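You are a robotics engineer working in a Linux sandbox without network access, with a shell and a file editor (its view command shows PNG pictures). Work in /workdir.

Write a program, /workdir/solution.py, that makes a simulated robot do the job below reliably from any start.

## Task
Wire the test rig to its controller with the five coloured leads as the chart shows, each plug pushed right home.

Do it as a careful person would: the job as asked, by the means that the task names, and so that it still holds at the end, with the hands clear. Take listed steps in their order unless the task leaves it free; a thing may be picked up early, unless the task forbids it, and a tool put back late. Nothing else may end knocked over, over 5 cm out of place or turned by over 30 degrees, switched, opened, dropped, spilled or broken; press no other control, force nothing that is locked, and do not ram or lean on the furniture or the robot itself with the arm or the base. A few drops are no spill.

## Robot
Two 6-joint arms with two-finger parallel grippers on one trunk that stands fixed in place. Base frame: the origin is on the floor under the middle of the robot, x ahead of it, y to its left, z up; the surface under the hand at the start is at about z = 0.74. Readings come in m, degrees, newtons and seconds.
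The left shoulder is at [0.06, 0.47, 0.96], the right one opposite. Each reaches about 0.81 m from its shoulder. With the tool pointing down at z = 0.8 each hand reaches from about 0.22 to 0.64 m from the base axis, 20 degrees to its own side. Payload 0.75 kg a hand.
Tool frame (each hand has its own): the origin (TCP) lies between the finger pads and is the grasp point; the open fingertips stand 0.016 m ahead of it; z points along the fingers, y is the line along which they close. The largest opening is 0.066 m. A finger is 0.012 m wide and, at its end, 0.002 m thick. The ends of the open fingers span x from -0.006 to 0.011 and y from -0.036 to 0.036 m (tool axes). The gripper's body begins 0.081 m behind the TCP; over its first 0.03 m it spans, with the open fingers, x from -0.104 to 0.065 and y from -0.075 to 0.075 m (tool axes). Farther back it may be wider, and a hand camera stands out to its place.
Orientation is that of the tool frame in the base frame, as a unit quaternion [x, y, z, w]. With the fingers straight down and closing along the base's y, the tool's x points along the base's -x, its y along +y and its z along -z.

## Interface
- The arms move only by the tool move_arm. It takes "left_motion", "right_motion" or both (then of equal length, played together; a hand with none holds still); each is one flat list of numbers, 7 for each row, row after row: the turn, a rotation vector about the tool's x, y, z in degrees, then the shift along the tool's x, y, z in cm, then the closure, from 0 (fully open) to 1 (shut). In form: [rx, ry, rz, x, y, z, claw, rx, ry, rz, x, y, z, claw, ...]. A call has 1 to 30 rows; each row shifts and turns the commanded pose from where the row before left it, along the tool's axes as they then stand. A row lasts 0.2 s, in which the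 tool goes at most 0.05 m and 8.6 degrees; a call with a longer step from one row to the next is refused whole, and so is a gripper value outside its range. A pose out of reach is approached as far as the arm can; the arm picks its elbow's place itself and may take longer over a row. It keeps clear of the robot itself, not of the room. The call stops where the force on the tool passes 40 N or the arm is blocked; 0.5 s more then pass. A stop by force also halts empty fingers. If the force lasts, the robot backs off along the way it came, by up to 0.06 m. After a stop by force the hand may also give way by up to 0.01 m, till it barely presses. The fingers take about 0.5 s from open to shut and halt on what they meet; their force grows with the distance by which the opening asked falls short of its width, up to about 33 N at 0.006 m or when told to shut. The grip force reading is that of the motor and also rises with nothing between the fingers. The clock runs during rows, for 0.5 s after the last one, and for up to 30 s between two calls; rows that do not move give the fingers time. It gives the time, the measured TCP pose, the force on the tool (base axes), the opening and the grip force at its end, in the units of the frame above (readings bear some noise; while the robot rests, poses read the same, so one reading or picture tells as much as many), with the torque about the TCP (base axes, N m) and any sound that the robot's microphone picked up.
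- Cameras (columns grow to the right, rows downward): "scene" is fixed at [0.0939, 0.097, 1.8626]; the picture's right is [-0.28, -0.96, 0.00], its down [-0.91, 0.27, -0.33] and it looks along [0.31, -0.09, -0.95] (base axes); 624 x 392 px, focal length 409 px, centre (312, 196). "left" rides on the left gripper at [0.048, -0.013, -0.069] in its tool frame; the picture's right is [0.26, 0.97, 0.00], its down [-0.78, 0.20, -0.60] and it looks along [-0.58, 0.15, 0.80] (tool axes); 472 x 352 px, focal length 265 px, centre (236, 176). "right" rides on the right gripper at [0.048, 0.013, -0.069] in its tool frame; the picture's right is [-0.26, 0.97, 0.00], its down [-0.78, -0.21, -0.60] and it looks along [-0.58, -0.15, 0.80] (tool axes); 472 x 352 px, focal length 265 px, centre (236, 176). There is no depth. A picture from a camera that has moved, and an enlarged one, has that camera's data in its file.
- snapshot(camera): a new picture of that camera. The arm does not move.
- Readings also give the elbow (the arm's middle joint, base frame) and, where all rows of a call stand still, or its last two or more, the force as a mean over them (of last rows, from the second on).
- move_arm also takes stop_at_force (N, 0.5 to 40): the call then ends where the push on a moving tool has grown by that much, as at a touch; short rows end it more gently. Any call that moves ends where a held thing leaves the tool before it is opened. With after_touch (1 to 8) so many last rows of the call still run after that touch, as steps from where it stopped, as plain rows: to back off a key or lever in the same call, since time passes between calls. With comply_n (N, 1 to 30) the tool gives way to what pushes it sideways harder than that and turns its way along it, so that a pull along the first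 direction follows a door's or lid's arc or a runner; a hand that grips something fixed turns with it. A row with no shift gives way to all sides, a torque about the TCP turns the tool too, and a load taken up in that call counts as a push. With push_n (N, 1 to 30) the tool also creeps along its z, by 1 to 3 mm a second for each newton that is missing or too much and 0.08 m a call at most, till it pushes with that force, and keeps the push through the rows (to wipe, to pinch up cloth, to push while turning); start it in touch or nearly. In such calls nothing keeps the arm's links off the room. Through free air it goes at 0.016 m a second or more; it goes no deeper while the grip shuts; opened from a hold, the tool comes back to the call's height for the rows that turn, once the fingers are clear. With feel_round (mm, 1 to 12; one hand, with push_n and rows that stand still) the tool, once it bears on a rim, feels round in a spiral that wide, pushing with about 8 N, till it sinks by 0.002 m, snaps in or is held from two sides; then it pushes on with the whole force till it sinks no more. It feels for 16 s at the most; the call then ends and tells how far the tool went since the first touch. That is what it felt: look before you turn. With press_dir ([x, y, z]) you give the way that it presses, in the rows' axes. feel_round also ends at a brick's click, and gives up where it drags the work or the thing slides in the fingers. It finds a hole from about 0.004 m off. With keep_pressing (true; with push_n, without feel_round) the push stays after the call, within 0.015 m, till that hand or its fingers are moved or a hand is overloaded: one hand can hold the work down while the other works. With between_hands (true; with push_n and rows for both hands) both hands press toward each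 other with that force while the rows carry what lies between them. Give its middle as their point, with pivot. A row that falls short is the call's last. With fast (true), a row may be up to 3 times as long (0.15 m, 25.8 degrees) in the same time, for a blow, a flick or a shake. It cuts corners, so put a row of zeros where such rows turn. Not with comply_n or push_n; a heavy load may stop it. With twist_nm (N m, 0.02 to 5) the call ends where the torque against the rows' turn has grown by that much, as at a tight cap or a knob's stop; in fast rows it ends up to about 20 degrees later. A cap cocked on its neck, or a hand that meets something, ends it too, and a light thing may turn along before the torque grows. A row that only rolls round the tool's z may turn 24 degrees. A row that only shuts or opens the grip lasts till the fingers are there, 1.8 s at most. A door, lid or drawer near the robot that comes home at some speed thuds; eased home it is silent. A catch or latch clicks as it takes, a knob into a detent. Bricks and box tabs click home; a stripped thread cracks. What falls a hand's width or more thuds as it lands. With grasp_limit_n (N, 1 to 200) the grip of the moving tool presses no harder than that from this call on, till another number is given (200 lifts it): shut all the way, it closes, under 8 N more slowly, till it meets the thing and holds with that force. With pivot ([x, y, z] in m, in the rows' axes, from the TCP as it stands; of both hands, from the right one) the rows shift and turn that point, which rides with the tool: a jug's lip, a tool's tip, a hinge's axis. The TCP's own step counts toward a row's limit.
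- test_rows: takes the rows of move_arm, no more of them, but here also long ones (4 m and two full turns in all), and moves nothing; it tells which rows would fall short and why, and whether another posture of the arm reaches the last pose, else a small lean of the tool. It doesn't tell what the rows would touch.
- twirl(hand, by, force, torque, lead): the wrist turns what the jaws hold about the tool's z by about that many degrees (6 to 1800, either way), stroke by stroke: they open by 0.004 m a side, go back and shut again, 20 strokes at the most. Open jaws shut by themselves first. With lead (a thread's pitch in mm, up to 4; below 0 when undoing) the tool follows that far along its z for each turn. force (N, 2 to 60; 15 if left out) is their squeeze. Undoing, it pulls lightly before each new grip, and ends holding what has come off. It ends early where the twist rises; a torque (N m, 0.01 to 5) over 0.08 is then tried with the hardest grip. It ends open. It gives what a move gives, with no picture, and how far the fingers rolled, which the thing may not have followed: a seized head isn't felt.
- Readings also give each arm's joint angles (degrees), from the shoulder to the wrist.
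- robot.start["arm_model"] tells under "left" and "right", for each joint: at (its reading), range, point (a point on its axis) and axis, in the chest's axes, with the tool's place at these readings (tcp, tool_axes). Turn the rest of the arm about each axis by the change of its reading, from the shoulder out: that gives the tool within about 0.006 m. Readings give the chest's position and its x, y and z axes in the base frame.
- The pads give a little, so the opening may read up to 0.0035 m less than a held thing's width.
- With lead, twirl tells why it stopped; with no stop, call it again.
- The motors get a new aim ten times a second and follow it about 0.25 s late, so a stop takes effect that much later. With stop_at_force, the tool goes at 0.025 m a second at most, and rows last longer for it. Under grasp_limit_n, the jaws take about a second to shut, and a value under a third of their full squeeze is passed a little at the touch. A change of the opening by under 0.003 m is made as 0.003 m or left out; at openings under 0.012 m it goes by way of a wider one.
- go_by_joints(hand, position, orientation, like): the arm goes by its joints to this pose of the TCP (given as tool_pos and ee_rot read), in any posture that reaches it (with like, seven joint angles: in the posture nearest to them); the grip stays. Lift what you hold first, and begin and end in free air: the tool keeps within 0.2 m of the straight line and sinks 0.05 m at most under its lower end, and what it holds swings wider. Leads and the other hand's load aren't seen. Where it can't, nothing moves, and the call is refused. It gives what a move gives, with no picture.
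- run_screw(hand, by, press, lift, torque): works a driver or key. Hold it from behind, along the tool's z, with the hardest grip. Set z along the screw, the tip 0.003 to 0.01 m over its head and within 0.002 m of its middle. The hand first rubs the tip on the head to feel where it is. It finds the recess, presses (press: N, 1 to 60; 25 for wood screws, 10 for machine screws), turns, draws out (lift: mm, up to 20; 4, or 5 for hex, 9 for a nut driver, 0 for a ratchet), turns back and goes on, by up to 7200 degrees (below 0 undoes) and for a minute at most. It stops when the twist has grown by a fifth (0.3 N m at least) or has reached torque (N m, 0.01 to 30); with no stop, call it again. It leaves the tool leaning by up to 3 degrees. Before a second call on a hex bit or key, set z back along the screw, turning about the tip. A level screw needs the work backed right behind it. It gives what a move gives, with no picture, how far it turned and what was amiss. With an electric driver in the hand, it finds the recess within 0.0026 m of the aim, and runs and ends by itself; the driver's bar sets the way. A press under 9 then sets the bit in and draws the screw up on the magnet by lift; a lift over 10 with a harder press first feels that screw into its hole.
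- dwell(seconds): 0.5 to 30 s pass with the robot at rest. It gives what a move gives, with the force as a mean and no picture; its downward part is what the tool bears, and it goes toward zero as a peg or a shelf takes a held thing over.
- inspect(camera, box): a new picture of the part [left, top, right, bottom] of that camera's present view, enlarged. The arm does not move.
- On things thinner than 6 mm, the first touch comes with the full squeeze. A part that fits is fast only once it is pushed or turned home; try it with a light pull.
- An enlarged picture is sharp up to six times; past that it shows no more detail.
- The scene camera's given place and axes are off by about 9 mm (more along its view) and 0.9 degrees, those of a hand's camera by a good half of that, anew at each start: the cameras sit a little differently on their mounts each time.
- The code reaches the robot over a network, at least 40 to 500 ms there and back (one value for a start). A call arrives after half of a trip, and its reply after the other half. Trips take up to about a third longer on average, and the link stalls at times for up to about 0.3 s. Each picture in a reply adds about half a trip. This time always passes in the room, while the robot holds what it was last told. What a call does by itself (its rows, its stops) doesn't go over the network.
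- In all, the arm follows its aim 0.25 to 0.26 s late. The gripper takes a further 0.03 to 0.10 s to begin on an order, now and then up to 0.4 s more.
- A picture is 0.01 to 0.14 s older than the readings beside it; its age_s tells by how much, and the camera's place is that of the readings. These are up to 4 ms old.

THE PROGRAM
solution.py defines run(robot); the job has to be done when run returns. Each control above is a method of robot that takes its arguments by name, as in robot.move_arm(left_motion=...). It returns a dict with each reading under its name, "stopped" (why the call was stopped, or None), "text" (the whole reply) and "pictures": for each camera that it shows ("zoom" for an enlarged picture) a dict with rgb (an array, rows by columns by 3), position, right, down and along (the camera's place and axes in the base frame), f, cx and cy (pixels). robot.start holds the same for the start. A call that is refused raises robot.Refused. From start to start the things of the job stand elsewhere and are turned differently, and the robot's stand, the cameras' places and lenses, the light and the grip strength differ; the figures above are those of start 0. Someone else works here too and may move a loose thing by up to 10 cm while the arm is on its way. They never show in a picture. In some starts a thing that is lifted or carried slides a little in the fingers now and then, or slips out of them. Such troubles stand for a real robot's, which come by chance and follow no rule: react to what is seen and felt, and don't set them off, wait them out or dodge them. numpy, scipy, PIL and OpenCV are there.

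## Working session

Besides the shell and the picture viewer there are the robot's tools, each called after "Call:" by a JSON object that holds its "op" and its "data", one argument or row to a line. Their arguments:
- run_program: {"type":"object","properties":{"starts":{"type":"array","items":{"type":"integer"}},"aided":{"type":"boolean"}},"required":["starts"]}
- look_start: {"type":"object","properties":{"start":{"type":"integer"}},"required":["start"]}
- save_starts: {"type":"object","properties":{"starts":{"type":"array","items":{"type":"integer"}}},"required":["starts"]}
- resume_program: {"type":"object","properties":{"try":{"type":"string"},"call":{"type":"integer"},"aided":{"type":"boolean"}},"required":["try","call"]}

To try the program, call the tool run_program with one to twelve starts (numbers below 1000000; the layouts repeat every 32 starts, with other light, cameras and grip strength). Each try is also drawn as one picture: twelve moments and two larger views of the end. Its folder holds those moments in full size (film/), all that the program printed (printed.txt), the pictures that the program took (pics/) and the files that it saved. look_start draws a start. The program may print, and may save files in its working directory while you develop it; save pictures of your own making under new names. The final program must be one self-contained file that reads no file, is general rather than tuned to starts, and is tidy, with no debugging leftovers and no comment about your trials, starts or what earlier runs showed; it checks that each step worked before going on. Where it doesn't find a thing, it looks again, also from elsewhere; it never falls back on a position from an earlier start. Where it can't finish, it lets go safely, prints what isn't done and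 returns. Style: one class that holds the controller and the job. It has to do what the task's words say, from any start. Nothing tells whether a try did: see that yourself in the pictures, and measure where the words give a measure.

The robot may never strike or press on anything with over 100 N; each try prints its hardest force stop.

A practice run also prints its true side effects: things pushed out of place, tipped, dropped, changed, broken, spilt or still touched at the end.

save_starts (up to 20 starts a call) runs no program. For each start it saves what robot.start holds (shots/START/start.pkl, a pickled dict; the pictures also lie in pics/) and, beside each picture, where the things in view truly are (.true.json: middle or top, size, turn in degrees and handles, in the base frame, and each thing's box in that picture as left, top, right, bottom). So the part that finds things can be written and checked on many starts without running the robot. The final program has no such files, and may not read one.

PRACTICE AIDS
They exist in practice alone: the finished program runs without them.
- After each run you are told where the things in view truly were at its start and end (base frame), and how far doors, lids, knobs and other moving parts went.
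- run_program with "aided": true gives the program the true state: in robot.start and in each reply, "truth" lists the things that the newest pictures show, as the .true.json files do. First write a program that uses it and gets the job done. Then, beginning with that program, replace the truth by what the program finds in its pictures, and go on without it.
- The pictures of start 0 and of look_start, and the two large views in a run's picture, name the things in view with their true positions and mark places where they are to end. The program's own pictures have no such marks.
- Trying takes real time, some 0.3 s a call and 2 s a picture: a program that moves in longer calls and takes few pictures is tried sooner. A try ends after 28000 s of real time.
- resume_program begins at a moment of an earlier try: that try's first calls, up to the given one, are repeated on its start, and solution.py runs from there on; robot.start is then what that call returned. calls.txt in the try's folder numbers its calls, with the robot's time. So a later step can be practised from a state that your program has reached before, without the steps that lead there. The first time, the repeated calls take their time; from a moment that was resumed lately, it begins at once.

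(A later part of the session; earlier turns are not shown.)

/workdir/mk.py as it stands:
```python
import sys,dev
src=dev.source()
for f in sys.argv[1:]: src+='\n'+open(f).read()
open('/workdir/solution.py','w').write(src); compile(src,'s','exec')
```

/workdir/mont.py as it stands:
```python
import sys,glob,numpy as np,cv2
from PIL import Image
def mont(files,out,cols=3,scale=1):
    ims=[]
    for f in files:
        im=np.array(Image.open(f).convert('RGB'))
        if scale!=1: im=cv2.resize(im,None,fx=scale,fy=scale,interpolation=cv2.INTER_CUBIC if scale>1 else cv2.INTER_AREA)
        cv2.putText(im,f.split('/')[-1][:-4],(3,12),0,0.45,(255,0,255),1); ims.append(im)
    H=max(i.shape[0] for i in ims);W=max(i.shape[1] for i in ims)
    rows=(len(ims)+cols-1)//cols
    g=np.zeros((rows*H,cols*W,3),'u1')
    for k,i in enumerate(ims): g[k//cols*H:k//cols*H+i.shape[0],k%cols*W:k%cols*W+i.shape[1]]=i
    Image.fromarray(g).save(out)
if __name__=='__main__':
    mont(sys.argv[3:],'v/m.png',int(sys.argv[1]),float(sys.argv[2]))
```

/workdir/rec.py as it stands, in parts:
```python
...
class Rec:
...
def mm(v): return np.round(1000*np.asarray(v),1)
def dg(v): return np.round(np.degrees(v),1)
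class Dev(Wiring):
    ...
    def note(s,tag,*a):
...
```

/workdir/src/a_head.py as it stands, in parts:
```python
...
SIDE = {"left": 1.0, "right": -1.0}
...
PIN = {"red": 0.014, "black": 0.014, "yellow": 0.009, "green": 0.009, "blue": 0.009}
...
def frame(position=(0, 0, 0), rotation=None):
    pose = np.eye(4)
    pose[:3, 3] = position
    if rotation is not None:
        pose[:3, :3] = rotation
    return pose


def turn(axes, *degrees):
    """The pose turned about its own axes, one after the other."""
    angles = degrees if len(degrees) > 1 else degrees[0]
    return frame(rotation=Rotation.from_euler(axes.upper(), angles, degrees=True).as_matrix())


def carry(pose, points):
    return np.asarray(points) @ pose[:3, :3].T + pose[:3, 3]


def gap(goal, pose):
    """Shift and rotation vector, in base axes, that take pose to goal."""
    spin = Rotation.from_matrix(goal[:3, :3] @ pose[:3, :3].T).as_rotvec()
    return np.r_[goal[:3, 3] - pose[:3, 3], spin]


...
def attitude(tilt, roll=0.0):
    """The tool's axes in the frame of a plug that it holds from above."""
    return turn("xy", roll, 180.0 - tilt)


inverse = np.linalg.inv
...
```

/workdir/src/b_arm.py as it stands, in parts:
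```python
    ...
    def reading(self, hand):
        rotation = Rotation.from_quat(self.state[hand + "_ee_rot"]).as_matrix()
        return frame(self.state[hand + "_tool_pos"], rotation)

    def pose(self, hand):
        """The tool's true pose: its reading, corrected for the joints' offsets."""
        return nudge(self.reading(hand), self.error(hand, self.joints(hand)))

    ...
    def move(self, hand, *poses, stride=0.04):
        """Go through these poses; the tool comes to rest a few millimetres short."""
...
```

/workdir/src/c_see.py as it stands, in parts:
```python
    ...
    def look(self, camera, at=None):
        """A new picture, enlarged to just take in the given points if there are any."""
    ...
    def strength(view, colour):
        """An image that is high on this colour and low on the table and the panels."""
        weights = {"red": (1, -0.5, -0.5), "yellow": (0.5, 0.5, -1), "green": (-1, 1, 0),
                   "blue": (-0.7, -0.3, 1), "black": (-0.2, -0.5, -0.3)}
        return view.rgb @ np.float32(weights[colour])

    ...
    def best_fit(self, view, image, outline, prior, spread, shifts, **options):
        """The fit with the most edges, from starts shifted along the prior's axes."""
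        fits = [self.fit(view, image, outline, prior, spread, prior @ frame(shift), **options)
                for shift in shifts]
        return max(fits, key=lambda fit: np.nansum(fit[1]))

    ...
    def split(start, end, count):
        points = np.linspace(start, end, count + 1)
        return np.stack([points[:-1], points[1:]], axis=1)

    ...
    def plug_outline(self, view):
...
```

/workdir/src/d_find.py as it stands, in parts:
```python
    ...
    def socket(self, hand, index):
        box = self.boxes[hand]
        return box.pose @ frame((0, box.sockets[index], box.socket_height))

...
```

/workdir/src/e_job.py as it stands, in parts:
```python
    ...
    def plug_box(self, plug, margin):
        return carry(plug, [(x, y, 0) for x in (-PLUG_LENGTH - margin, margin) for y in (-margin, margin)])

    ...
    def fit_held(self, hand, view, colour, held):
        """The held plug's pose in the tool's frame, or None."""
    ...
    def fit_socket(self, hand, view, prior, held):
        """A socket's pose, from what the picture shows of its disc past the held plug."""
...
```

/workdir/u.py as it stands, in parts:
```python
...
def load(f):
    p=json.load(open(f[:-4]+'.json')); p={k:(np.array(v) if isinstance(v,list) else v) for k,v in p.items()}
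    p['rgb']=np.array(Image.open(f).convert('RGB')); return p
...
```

Call:
{"op": "run_program", "data": {
  "starts": [3],
  "aided": true
}}

```text
start 3: the program ran to its end; ended at 115 s after 79 calls; force stops 1, the hardest at 40 N; side effects: none; picture: runs/010_start3/film.png
truly, at the start (base frame, m): red lead middle [0.394, -0.045, 0.743]; red plug middle [0.387, 0.305, 0.748], turned 2.0 degrees; red plug middle [0.399, -0.396, 0.748], turned 2.0 degrees; black lead middle [0.283, 0.025, 0.743]; black plug middle [0.265, 0.351, 0.748], turned 4.0 degrees; black plug middle [0.301, -0.301, 0.748], turned 4.0 degrees; yellow lead middle [0.477, 0.039, 0.744]; yellow plug middle [0.514, 0.354, 0.748], turned -3.0 degrees; yellow plug middle [0.442, -0.27, 0.748], turned 13.0 degrees; green lead middle [0.338, 0.061, 0.743]; green plug middle [0.331, 0.421, 0.748], turned 2.0 degrees; green plug middle [0.346, -0.3, 0.748], turned 2.0 degrees; blue lead middle [0.452, -0.018, 0.743]; blue plug middle [0.439, 0.318, 0.748], turned 5.0 degrees; blue plug middle [0.481, -0.352, 0.748], turned 5.0 degrees
truly, at the end (base frame, m): red lead middle [0.394, -0.045, 0.743]; red plug middle [0.399, -0.396, 0.748], turned 2.0 degrees; black lead middle [0.282, 0.025, 0.743]; black plug middle [0.265, 0.351, 0.748], turned 119.0 degrees; black plug middle [0.3, -0.301, 0.748], turned 112.0 degrees; yellow lead middle [0.477, 0.039, 0.744]; yellow plug middle [0.514, 0.354, 0.748], turned -3.0 degrees; yellow plug middle [0.442, -0.27, 0.748], turned 13.0 degrees; green lead middle [0.349, 0.004, 0.749]; green plug middle [0.525, 0.18, 0.788], turned -55.0 degrees; green plug middle [0.344, -0.325, 0.748], turned 170.0 degrees; blue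 lead middle [0.452, -0.018, 0.743]; blue plug middle [0.481, -0.352, 0.748], turned 5.0 degrees
3, 3.4]
 [63] held [534.2 180.3 786.1] ypr [-0.1 -0.2  0.3] hits 46 1
held [-12.8   0.5  17.7] 24.814698200077636
 [63] socket [545.8 180.7 786.5] ypr [ 0.2 -0.   0. ] hits 7 0
tip [-2.6 -0.1  0.7]
ready 63
0 tip [ 0.3  0.9 -1. ] [-11.4, 8.1, 3.3]  []
1 tip [ 1.6  0.6 -1.3] [-15.1, 10.5, 3.4]  []
2 tip [ 2.9  0.7 -1.1] [-17.2, 12.1, 3.8]  []
 [67] held [539.5 181.1 784.2] ypr [0.2 0.9 0.6] hits 47 0
held [-12.6   0.5  17.8] [{'name': 'green plug', 'centre': [0.522, 0.18, 0.79], 'size': [0.016, 0.016, 0.05], 'yaw': 115.0, 'tilt': 90, 'foot_top_z': [0.782, 0.798]}]
3 tip [ 3.3  0.7 -1.3] [-22.3, 14.7, 7.1]  []
4 tip [ 4.8  0.6 -1.3] [-21.5, 14.2, 7.1]  []
5 tip [ 5.4  0.5 -2.3] [-24.2, 15.3, 8.5]  []
 [71] held [541.8 181.  783.7] ypr [ 1.3 -0.  -0.3] hits 48 0
held [-12.7   0.7  17.2] [{'name': 'green plug', 'centre': [0.525, 0.18, 0.79], 'size': [0.016, 0.016, 0.05], 'yaw': -23.0, 'tilt': 91, 'foot_top_z': [0.781, 0.798]}]
6 tip [ 6.   0.2 -3. ] [-25.8, 16.4, 8.6]  []
7 tip [ 6.3 -0.1 -3.9] [-29.2, 16.8, 9.8]  []
8 tip [ 6.5  0.  -4.3] [-31.8, 17.7, 10.6]  []
 [75] held [542.5 180.6 783.2] ypr [ 1.8 -3.  -1.7] hits 49 2
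held [-12.8   0.7  15.7] [{'name': 'green plug', 'centre': [0.525, 0.18, 0.788], 'size': [0.016, 0.016, 0.05], 'yaw': -34.0, 'tilt': 95, 'foot_top_z': [0.778, 0.799]}]
  STOP 76 stopped in row 1 (left hand): the force on the tool passed its limit at 40 N (the readings are from after the stop); the commanded pose is now the measured one
9 tip [ 6.4  0.4 -5.5] [2.4, -2.5, 3.2]  []
time_s: 110.6
left_tool_pos: [0.5244, 0.1804, 0.7959]
left_ee_rot: [0.027, 0.978, 0.011, 0.206]
left_ft_force: [2.4, -2.5, 3.2]
left_moment: [-0.21, -0.05, 0.01]
left_opening: 0.0147
left_gripper_force: 28.9
left_joint angles: [37.2, 39.7, 0.0, 85.7, -24.0, 38.1, 50.9]
left_elbow: [0.2489, 0.3259, 1.1529]
right_tool_pos: [0.0192, -0.1751, 1.0329]
right_ee_rot: [-0.001, 1.0, 0.003, 0.005]
right_ft_force: [0.3, -1.4, -0.3]
right_moment: [-0.01, -0.01, -0.02]
right_opening: 0.066
right_gripper_force: 0.1
right_joint angles: [98.3, -11.4, 0.0, 107.8, -0.6, 83.4, 98.2]
right_elbow: [0.0601, -0.4708, 1.266]
left joints allow a turn about the tool's z of: [220.0, -120.0]
chest position: [-0.0001, 0.0, 0.9598]
chest axes: [[1.0, 0.0, 0.0003], [0.0, 1.0, 0.0], [-0.0003, 0.0, 1.0]]
stops so far: 1, the hardest at 40 N
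stopped in row 1 (left hand): the force on the tool passed its limit at 40 N (the readings are from after the stop); the commanded pose is now the measured one
```

```bash
cd /workdir; head -62 runs/010_start3/printed.txt; ls runs/010_start3/*.jpg | xargs -n1 basename | tr '\n' ' '; python3 mont.py 4 0.8 $(ls runs/010_start3/o*.jpg | sed -n '2p;5p;8p;10p;12p;14p;16p;17p')
```

```text
right 11 [ 0.4  0.7 -0.4 -2.   0.6  1. ] [ 544.1 -167.4  741.1] -0.3939259997644754
left 25 [-0.3  0.4  0.   0.9 -0.7  2.7] [545.5 255.5 740.5] 0.17392786179058012
red [ 397.7 -416.5] -89
red [388.2 314.6] 91
black [221.4 699.8] 72
black [ 299.3 -320.3] -87
black [265.7 362.5] 92
black [207.4 -69.6] -90
yellow [516.2 364.3] 86
yellow [ 444.  -291.2] -78
green [ 344.5 -321.5] -89
green [332.6 433.5] 91
blue [ 480.3 -375.5] -87
blue [439.5 329.3] 93
 [32] sight [330.6 437.4 744.5] ypr [91.9  1.2  2.1] hits 26 0
 [35] settle [-0.9  2.7 -3.5] [ 0.8  0.2 -0.1] -> [-0.9  1.1  0.6] [ 0.2  0.4 -0.1] 2 calls F [1.0, -1.1, 3.1]
 [36] sight [330.5 438.  744.5] ypr [91.6  1.  -4.7] hits 82 2
 [36] sight [330.4 438.  744.5] ypr [91.6  1.  -4.9] hits 82 2
 [36] sight [331.2 410.  745. ] ypr [-88.4  -0.9   5.1] hits 59 16
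 [39] settle [-1.3  3.1 -3.4] [ 0.6  0.3 -0.3] -> [0.  0.4 1.9] [ 0.2 -0.2  0.2] 2 calls F [-1.5, -0.5, 2.7]
 [41] settle [  0.    0.4 -10.1] [ 0.2 -0.2  0.2] -> [ 0.1 -0.6  0.4] [-0.2  0.2 -0. ] 2 calls F [2.2, 0.1, 4.6]
 [45] settle [ 0.1 -0.6 -7.6] [-0.2  0.2 -0. ] -> [0.1 0.1 0.2] [-0.3  0.   0.2] 4 calls F [-6.7, -0.6, 13.4]
 [46] gripped left [-11.6  -0.1  18.4]
opening 0.0145
roll -0.0
 [51] settle [19.2 -2.4 -1.2] [-0.  -0.2 -0.2] -> [-1.4 -0.2  0.9] [-0.1  0.1 -0.2] 3 calls F [1.1, 0.3, -0.2]
 [52] held [502.9 181.2 785.7] ypr [ 1.2 -0.2  0.8] hits 47 1
held [-12.7   0.5  17.8] 25.154649136503583
 [52] socket [545.8 180.7 785.3] ypr [ 0.2  0.  -0. ] hits 5 0
tip [-33.9   1.    0.2]
 [55] settle [12.9 -0.3 -0.1] [-0.8  0.2 -1. ] -> [-0.6  1.  -0.4] [-0.   0.1  0.1] 3 calls F [-10.3, 7.9, 4.0]
 [56] held [516.5 179.4 785.8] ypr [-0.1 -0.5  0.1] hits 46 1
held [-12.9   0.6  17.9] 24.74940345690112
 [56] socket [545.7 181.4 784.8] ypr [ 0.2 -0.   0. ] hits 6 0
tip [-20.2  -1.    0.4]
 [59] settle [ 9.3  0.9 -0.2] [-0.1  0.5  0.2] -> [-1.3 -1.8  0.7] [-0.4 -0.1 -0.3] 3 calls F [-10.8, 8.9, 1.9]
 [60] held [526.9 182.2 784.9] ypr [0.3 0.3 0.2] hits 46 1
held [-12.8   0.5  17.8] 24.99811288413226
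 [60] socket [545.7 181.6 785.4] ypr [0.2 0.  0. ] hits 5 0
tip [-9.8  1.9 -0.7]
 [62] settle [ 6.8 -1.7  0.5] [-0.2 -0.3 -0.2] -> [-0.4  0.1 -0.6] [-0.2  0.   0.2] 2 calls F [-8.9, 5.3, 3.4]
 [63] held [534.2 180.3 786.1] ypr [-0.1 -0.2  0.3] hits 46 1
held [-12.8   0.5  17.7] 24.814698200077636
 [63] socket [545.8 180.7 786.5] ypr [ 0.2 -0.   0. ] hits 7 0
tip [-2.6 -0.1  0.7]
ready 63
0 tip [ 0.3  0.9 -1. ] [-11.4, 8.1, 3.3]  []
1 tip [ 1.6  0.6 -1.3] [-15.1, 10.5, 3.4]  []
2 tip [ 2.9  0.7 -1.1] [-17.2, 12.1, 3.8]  []
 [67] held [539.5 181.1 784.2] ypr [0.2 0.9 0.6] hits 47 0
held [-12.6   0.5  17.8] [{'name': 'green plug', 'centre': [0.522, 0.18, 0.79], 'size': [0.016, 0.016, 0.05], 'yaw': 115.0, 'tilt': 90, 'foot_top_z': [0.782, 0.798]}]
3 tip [ 3.3  0.7 -1.3] [-22.3, 14.7, 7.1]  []
4 tip [ 4.8  0.6 -1.3] [-21.5, 14.2, 7.1]  []
5 tip [ 5.4  0.5 -2.3] [-24.2, 15.3, 8.5]  []
 [71] held [541.8 181.  783.7] ypr [ 1.3 -0.  -0.3] hits 48 0
held [-12.7   0.7  17.2] [{'name': 'green plug', 'centre': [0.525, 0.18, 0.79], 'size': [0.016, 0.016, 0.05], 'yaw': -23.0, 'tilt': 91, 'foot_top_z': [0.781, 0.798]}]
6 tip [ 6.   0.2 -3. ] [-25.8, 16.4, 8.6]  []
7 tip [ 6.3 -0.1 -3.9] [-29.2, 16.8, 9.8]  []
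8 tip [ 6.5  0.  -4.3] [-31.8, 17.7, 10.6]  []
 [75] held [542.5 180.6 783.2] ypr [ 1.8 -3.  -1.7] hits 49 2
held [-12.8   0.7  15.7] [{'name': 'green plug', 'centre': [0.525, 0.18, 0.788], 'size': [0.016, 0.016, 0.05], 'yaw': -34.0, 'tilt': 95, 'foot_top_z': [0.778, 0.799]}]
  STOP 76 stopped in row 1 (left hand): the force on the tool passed its limit at 40 N (the readings are from after the stop); the commanded pose is now the measured one
o032_001_sight.jpg o036_002_sight.jpg o036_003_sight.jpg o036_004_sight.jpg o052_005_held.jpg o052_006_socket.jpg o056_007_held.jpg o056_008_socket.jpg o060_009_held.jpg o060_010_socket.jpg o063_011_held.jpg o063_012_socket.jpg o067_013_held.jpg o071_014_held.jpg o075_015_held.jpg 
```

View /workdir/v/m.png

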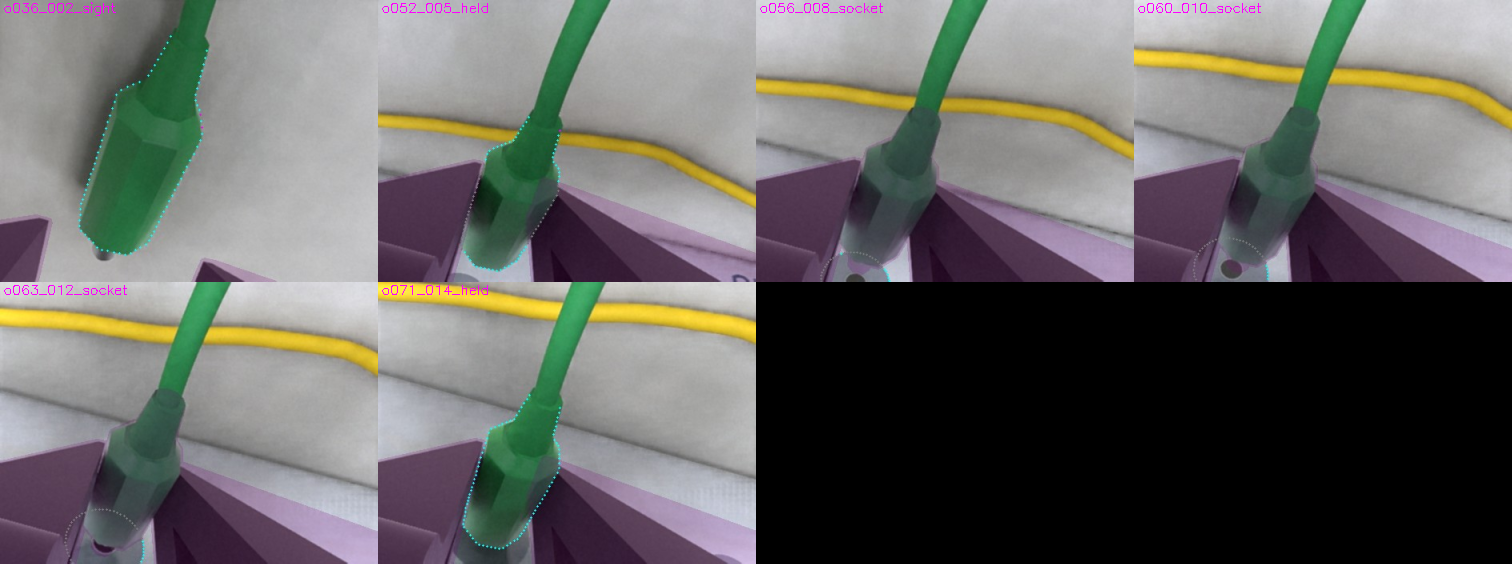

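```bash
cd /workdir; cp runs/010_start3/w.pkl w10.pkl; cat >> rec.py <<'E'
def revive(robot,name):
    r=Rec(robot); w=Dev.__new__(Dev); vars(w).update(pickle.load(open(name,'rb'))); w.robot=r; w.state=robot.start
    return r,w
E
cat > x3.py <<'E'
def run(robot):
    r,w=revive(robot,'/workdir/w10.pkl'); hand='left'
    for h in SIDE: w.arms[h].aim=w.reading(h)
    w.arms[hand].claw=0.
    s=w.socket(hand,3)
    w.move(hand,s@frame((-.07,0,.08))@attitude(25))
    for P in (s@frame((-.05,0,.06))@attitude(25),s@frame((-.035,-.01,.075))@turn('z',-60)@attitude(15,15),s@frame((-.03,0.02,.075))@turn('z',-85)@attitude(15,15)):
        w.move(hand,P); v=w.look(hand,w.plug_box(s,.012))
        p,h=w.best_fit(v,w.strength(v,'green'),w.plug_outline(v),s,[.005,.003,.003,30,3,3],[(x,0,0) for x in(0,-.004)],reach=.03); w.note('sight',v,p,h); w.fit_socket(hand,v,s,inverse(w.pose(hand))@p)
E
python3 mk.py rec.py x3.py; tail -3 runs/010_start3/calls.txt | cut -c1-200
```

```text
77 112.1 s move_arm
78 114.3 s move_arm
79 114.8 s snapshot
```

Call:
{"op": "resume_program", "data": {
  "try": "runs/010_start3",
  "call": 78,
  "aided": true
}}

```text
start 3: the program ran to its end; ended at 124 s after 7 calls; force stops 1, the hardest at 40 N; side effects: none; picture: runs/011_start3/film.png
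truly, at the start (base frame, m): red lead middle [0.394, -0.045, 0.743]; red plug middle [0.387, 0.305, 0.748], turned 2.0 degrees; red plug middle [0.399, -0.396, 0.748], turned 2.0 degrees; black lead middle [0.283, 0.025, 0.743]; black plug middle [0.265, 0.351, 0.748], turned 4.0 degrees; black plug middle [0.301, -0.301, 0.748], turned 4.0 degrees; yellow lead middle [0.477, 0.039, 0.744]; yellow plug middle [0.514, 0.354, 0.748], turned -3.0 degrees; yellow plug middle [0.442, -0.27, 0.748], turned 13.0 degrees; green lead middle [0.338, 0.061, 0.743]; green plug middle [0.331, 0.421, 0.748], turned 2.0 degrees; green plug middle [0.346, -0.3, 0.748], turned 2.0 degrees; blue lead middle [0.452, -0.018, 0.743]; blue plug middle [0.439, 0.318, 0.748], turned 5.0 degrees; blue plug middle [0.481, -0.352, 0.748], turned 5.0 degrees
truly, at the end (base frame, m): red lead middle [0.394, -0.045, 0.743]; red plug middle [0.387, 0.305, 0.748], turned 2.0 degrees; red plug middle [0.399, -0.396, 0.748], turned 2.0 degrees; black lead middle [0.282, 0.025, 0.743]; black plug middle [0.265, 0.351, 0.748], turned 119.0 degrees; black plug middle [0.3, -0.301, 0.748], turned 112.0 degrees; yellow lead middle [0.477, 0.039, 0.744]; yellow plug middle [0.514, 0.354, 0.748], turned -3.0 degrees; yellow plug middle [0.442, -0.27, 0.748], turned 13.0 degrees; green lead middle [0.349, 0.004, 0.749]; green plug middle [0.525, 0.18, 0.788], turned -55.0 degrees; green plug middle [0.344, -0.325, 0.748], turned 170.0 degrees; blue lead middle [0.452, -0.018, 0.743]; blue plug middle [0.439, 0.318, 0.748], turned 5.0 degrees; blue plug middle [0.481, -0.352, 0.748], turned 5.0 degrees
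 [3] sight [541.6 181.4 783.1] ypr [ 0.9 -2.2 -4.8] hits 61 0
 [3] socket [544.5 181.3 786.2] ypr [0.2 0.  0. ] hits 43 0
 [5] sight [542.6 179.9 781.8] ypr [ 0.6 -1.4 -5.9] hits 49 0
 [5] socket [545.5 180.8 786. ] ypr [ 0.2 -0.  -0. ] hits 41 0
 [7] sight [542.6 179.6 782.9] ypr [-0.6 -0.9 -2.2] hits 65 1
 [7] socket [546.4 181.5 786.4] ypr [ 0.2 -0.  -0. ] hits 43 0
```

```bash
cd /workdir; ls runs/011_start3/pics; python3 mont.py 3 1.3 $(ls runs/011_start3/pics/*zoom.png | tail -3)
```

```text
101_zoom.json
101_zoom.png
104_zoom.json
104_zoom.png
106_zoom.json
106_zoom.png
```

View /workdir/v/m.png

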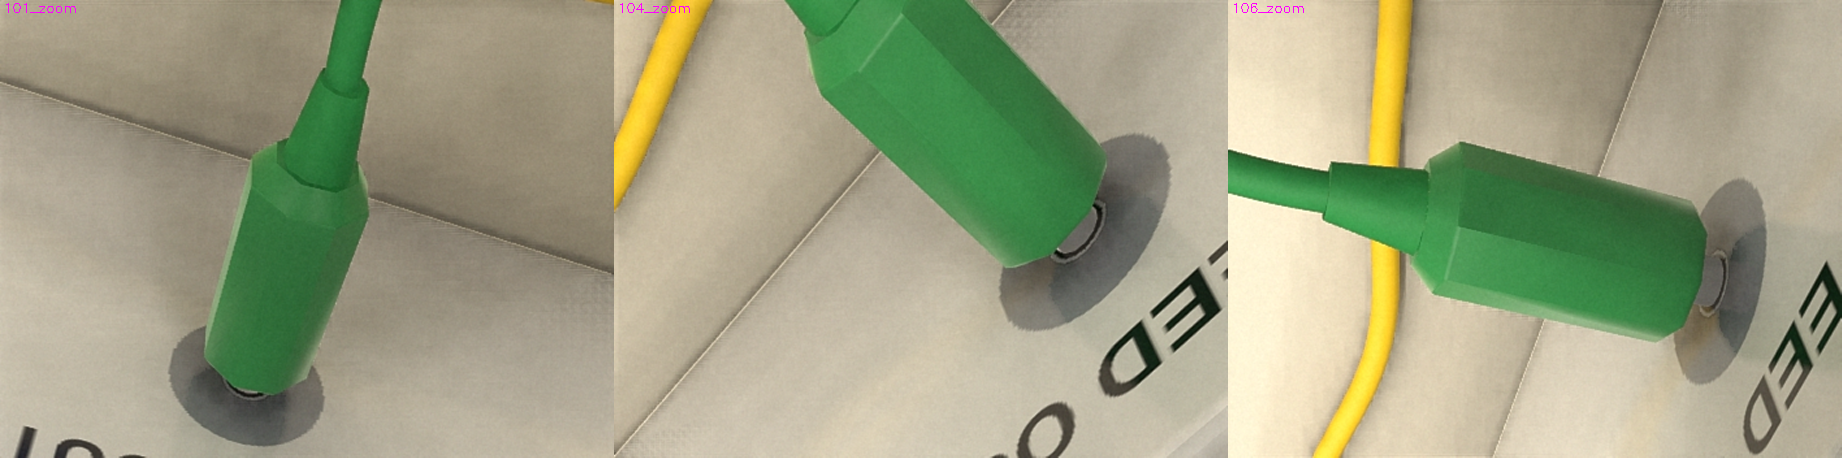

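```bash
cd /workdir; cat > x4.py <<'E'
def run(robot):
    r,w=revive(robot,'/workdir/w10.pkl'); hand,colour='left','green'
    socket,held=w.socket_now@frame((0,0,.0005)),w.held
    def tip(): return carry(inverse(socket)@w.pose(hand)@held,(PIN[colour],0,0))
    def show(k,look=False):
        print(k,'tip',mm(tip()),dg(gap(w.pose(hand)@held,socket)[3:]),w.state[hand+'_ft_force'],w.state[hand+'_moment'],[x for x in w.state['text'].split('\n') if ':' not in x or 'sound' in x])
        if look:
            v=w.look(hand,w.plug_box(w.pose(hand)@held,.018)); h2=w.fit_held(hand,v,colour,held); print('held',None if h2 is None else mm(h2[:3,3]),[(t['centre'],t['tilt']) for t in r.truth or [] if t['name']==colour+' plug'][:1])
    show('start')
    d=w.pose(hand)[:3,:3].T@socket[:3,0]
    for n in (10,18,26,30):
        w.state=r.move_arm(left_motion=[0,0,0,0,0,0,1]*10,push_n=n,press_dir=[float(x) for x in d],**({'feel_round':3} if n==10 else {})); show(n,True)
    print(w.state['text'][-900:])
E
python3 mk.py rec.py x4.py
```

```text
(no output)
```

Call:
{"op": "resume_program", "data": {
  "try": "runs/010_start3",
  "call": 63,
  "aided": true
}}

```text
start 3: the program ran to its end; ended at 111 s after 8 calls; force stops 3, the hardest at 40 N; side effects: rig green lead a is still touched; picture: runs/012_start3/film.png
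truly, at the start (base frame, m): red lead middle [0.394, -0.045, 0.743]; red plug middle [0.387, 0.305, 0.748], turned 2.0 degrees; red plug middle [0.399, -0.396, 0.748], turned 2.0 degrees; black lead middle [0.283, 0.025, 0.743]; black plug middle [0.265, 0.351, 0.748], turned 4.0 degrees; black plug middle [0.301, -0.301, 0.748], turned 4.0 degrees; yellow lead middle [0.477, 0.039, 0.744]; yellow plug middle [0.514, 0.354, 0.748], turned -3.0 degrees; yellow plug middle [0.442, -0.27, 0.748], turned 13.0 degrees; green lead middle [0.338, 0.061, 0.743]; green plug middle [0.331, 0.421, 0.748], turned 2.0 degrees; green plug middle [0.346, -0.3, 0.748], turned 2.0 degrees; blue lead middle [0.452, -0.018, 0.743]; blue plug middle [0.439, 0.318, 0.748], turned 5.0 degrees; blue plug middle [0.481, -0.352, 0.748], turned 5.0 degrees
truly, at the end (base frame, m): red lead middle [0.394, -0.045, 0.743]; red plug middle [0.387, 0.305, 0.748], turned 2.0 degrees; red plug middle [0.399, -0.396, 0.748], turned 2.0 degrees; black lead middle [0.282, 0.025, 0.743]; black plug middle [0.265, 0.351, 0.748], turned 123.0 degrees; black plug middle [0.3, -0.301, 0.748], turned 117.0 degrees; yellow lead middle [0.477, 0.039, 0.744]; yellow plug middle [0.514, 0.354, 0.748], turned -3.0 degrees; yellow plug middle [0.442, -0.27, 0.748], turned 13.0 degrees; green lead middle [0.35, 0.004, 0.748]; green plug middle [0.529, 0.179, 0.788], turned -26.0 degrees; green plug middle [0.344, -0.325, 0.748], turned 170.0 degrees; blue lead middle [0.452, -0.018, 0.743]; blue plug middle [0.439, 0.318, 0.748], turned 5.0 degrees; blue plug middle [0.481, -0.352, 0.748], turned 5.0 degrees
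start tip [-2.5  0.4 -1.2] [ 0.3 -0.1 -0.2] [-10.3, 7.1, 4.4] [0.3, 0.13, 0.09] ['1.85 times; it has an f, cx and cy of its own']
  STOP 1 stopped in row 10 (left hand): it sank and bears again, or is held from two sides; the commanded pose is now the measured one
10 tip [10.   0.6 -4.3] [0.9 1.9 0.2] [1.0, -0.6, 1.9] [-0.16, -0.04, 0.0] []
 [2] held [546.4 181.3 783.5] ypr [ 1.2 -2.2 -0.2] hits 45 6
held [-13.    0.7  16.2] [([0.529, 0.18, 0.789], 93)]
  STOP 3 stopped in row 4 (left hand): the force on the tool passed its limit at 40 N (the readings are from after the stop); the commanded pose is now the measured one
18 tip [10.3  0.8 -4.9] [1.6 3.1 0.8] [5.7, -4.6, 5.7] [0.21, 0.23, 0.17] []
 [4] held [546.4 181.2 783.4] ypr [ 1.6 -1.4  0.3] hits 43 7
held [-12.8   0.6  15.7] [([0.529, 0.18, 0.789], 93)]
  STOP 5 stopped in row 4 (left hand): the force on the tool passed its limit at 40 N (the readings are from after the stop); the commanded pose is now the measured one
26 tip [11.3  0.8 -6.4] [2.2 4.6 1.3] [8.0, -6.3, 4.2] [0.19, 0.23, 0.11] []
 [6] held [546.1 181.1 783.5] ypr [ 2.2 -2.3  0.7] hits 48 8
held [-12.    0.6  14.1] [([0.529, 0.179, 0.788], 94)]
  STOP 7 stopped in row 4 (left hand): the force on the tool passed its limit at 40 N (the readings are from after the stop); the commanded pose is now the measured one
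30 tip [12.1  0.9 -7.7] [2.9 5.9 1.5] [7.2, -5.7, 4.3] [0.17, 0.24, 0.09] []
 [8] held [546.2 181.  783.2] ypr [ 2.5 -2.3  0.7] hits 47 11
held [-11.5   0.6  13. ] [([0.529, 0.179, 0.788], 95)]
14.64, 8.46, 3.29]
left_moment: [0.17, 0.24, 0.09]
left_opening: 0.0145
left_gripper_force: 28.9
left_joint angles: [36.6, 42.7, 0.0, 78.5, -19.2, 46.5, 45.5]
left_elbow: [0.259, 0.3231, 1.1398]
right_tool_pos: [0.0191, -0.175, 1.0328]
right_ee_rot: [-0.001, 1.0, 0.003, 0.005]
right_ft_force: [0.5, -1.3, 0.1]
right_mean force: [0.03, -0.81, -0.14]
right_moment: [0.0, -0.01, 0.01]
right_opening: 0.066
right_gripper_force: 0.1
right_joint angles: [98.3, -11.5, 0.0, 107.8, -0.6, 83.4, 98.2]
right_elbow: [0.06, -0.4711, 1.2662]
left joints allow a turn about the tool's z of: [220.0, -130.0]
chest position: [-0.0001, 0.0, 0.9598]
chest axes: [[1.0, 0.0, 0.0002], [0.0, 1.0, 0.0], [-0.0002, 0.0, 1.0]]
stops so far: 3, the hardest at 40 N
stopped in row 4 (left hand): the force on the tool passed its limit at 40 N (the readings are from after the stop); the commanded pose is now the measured one
```

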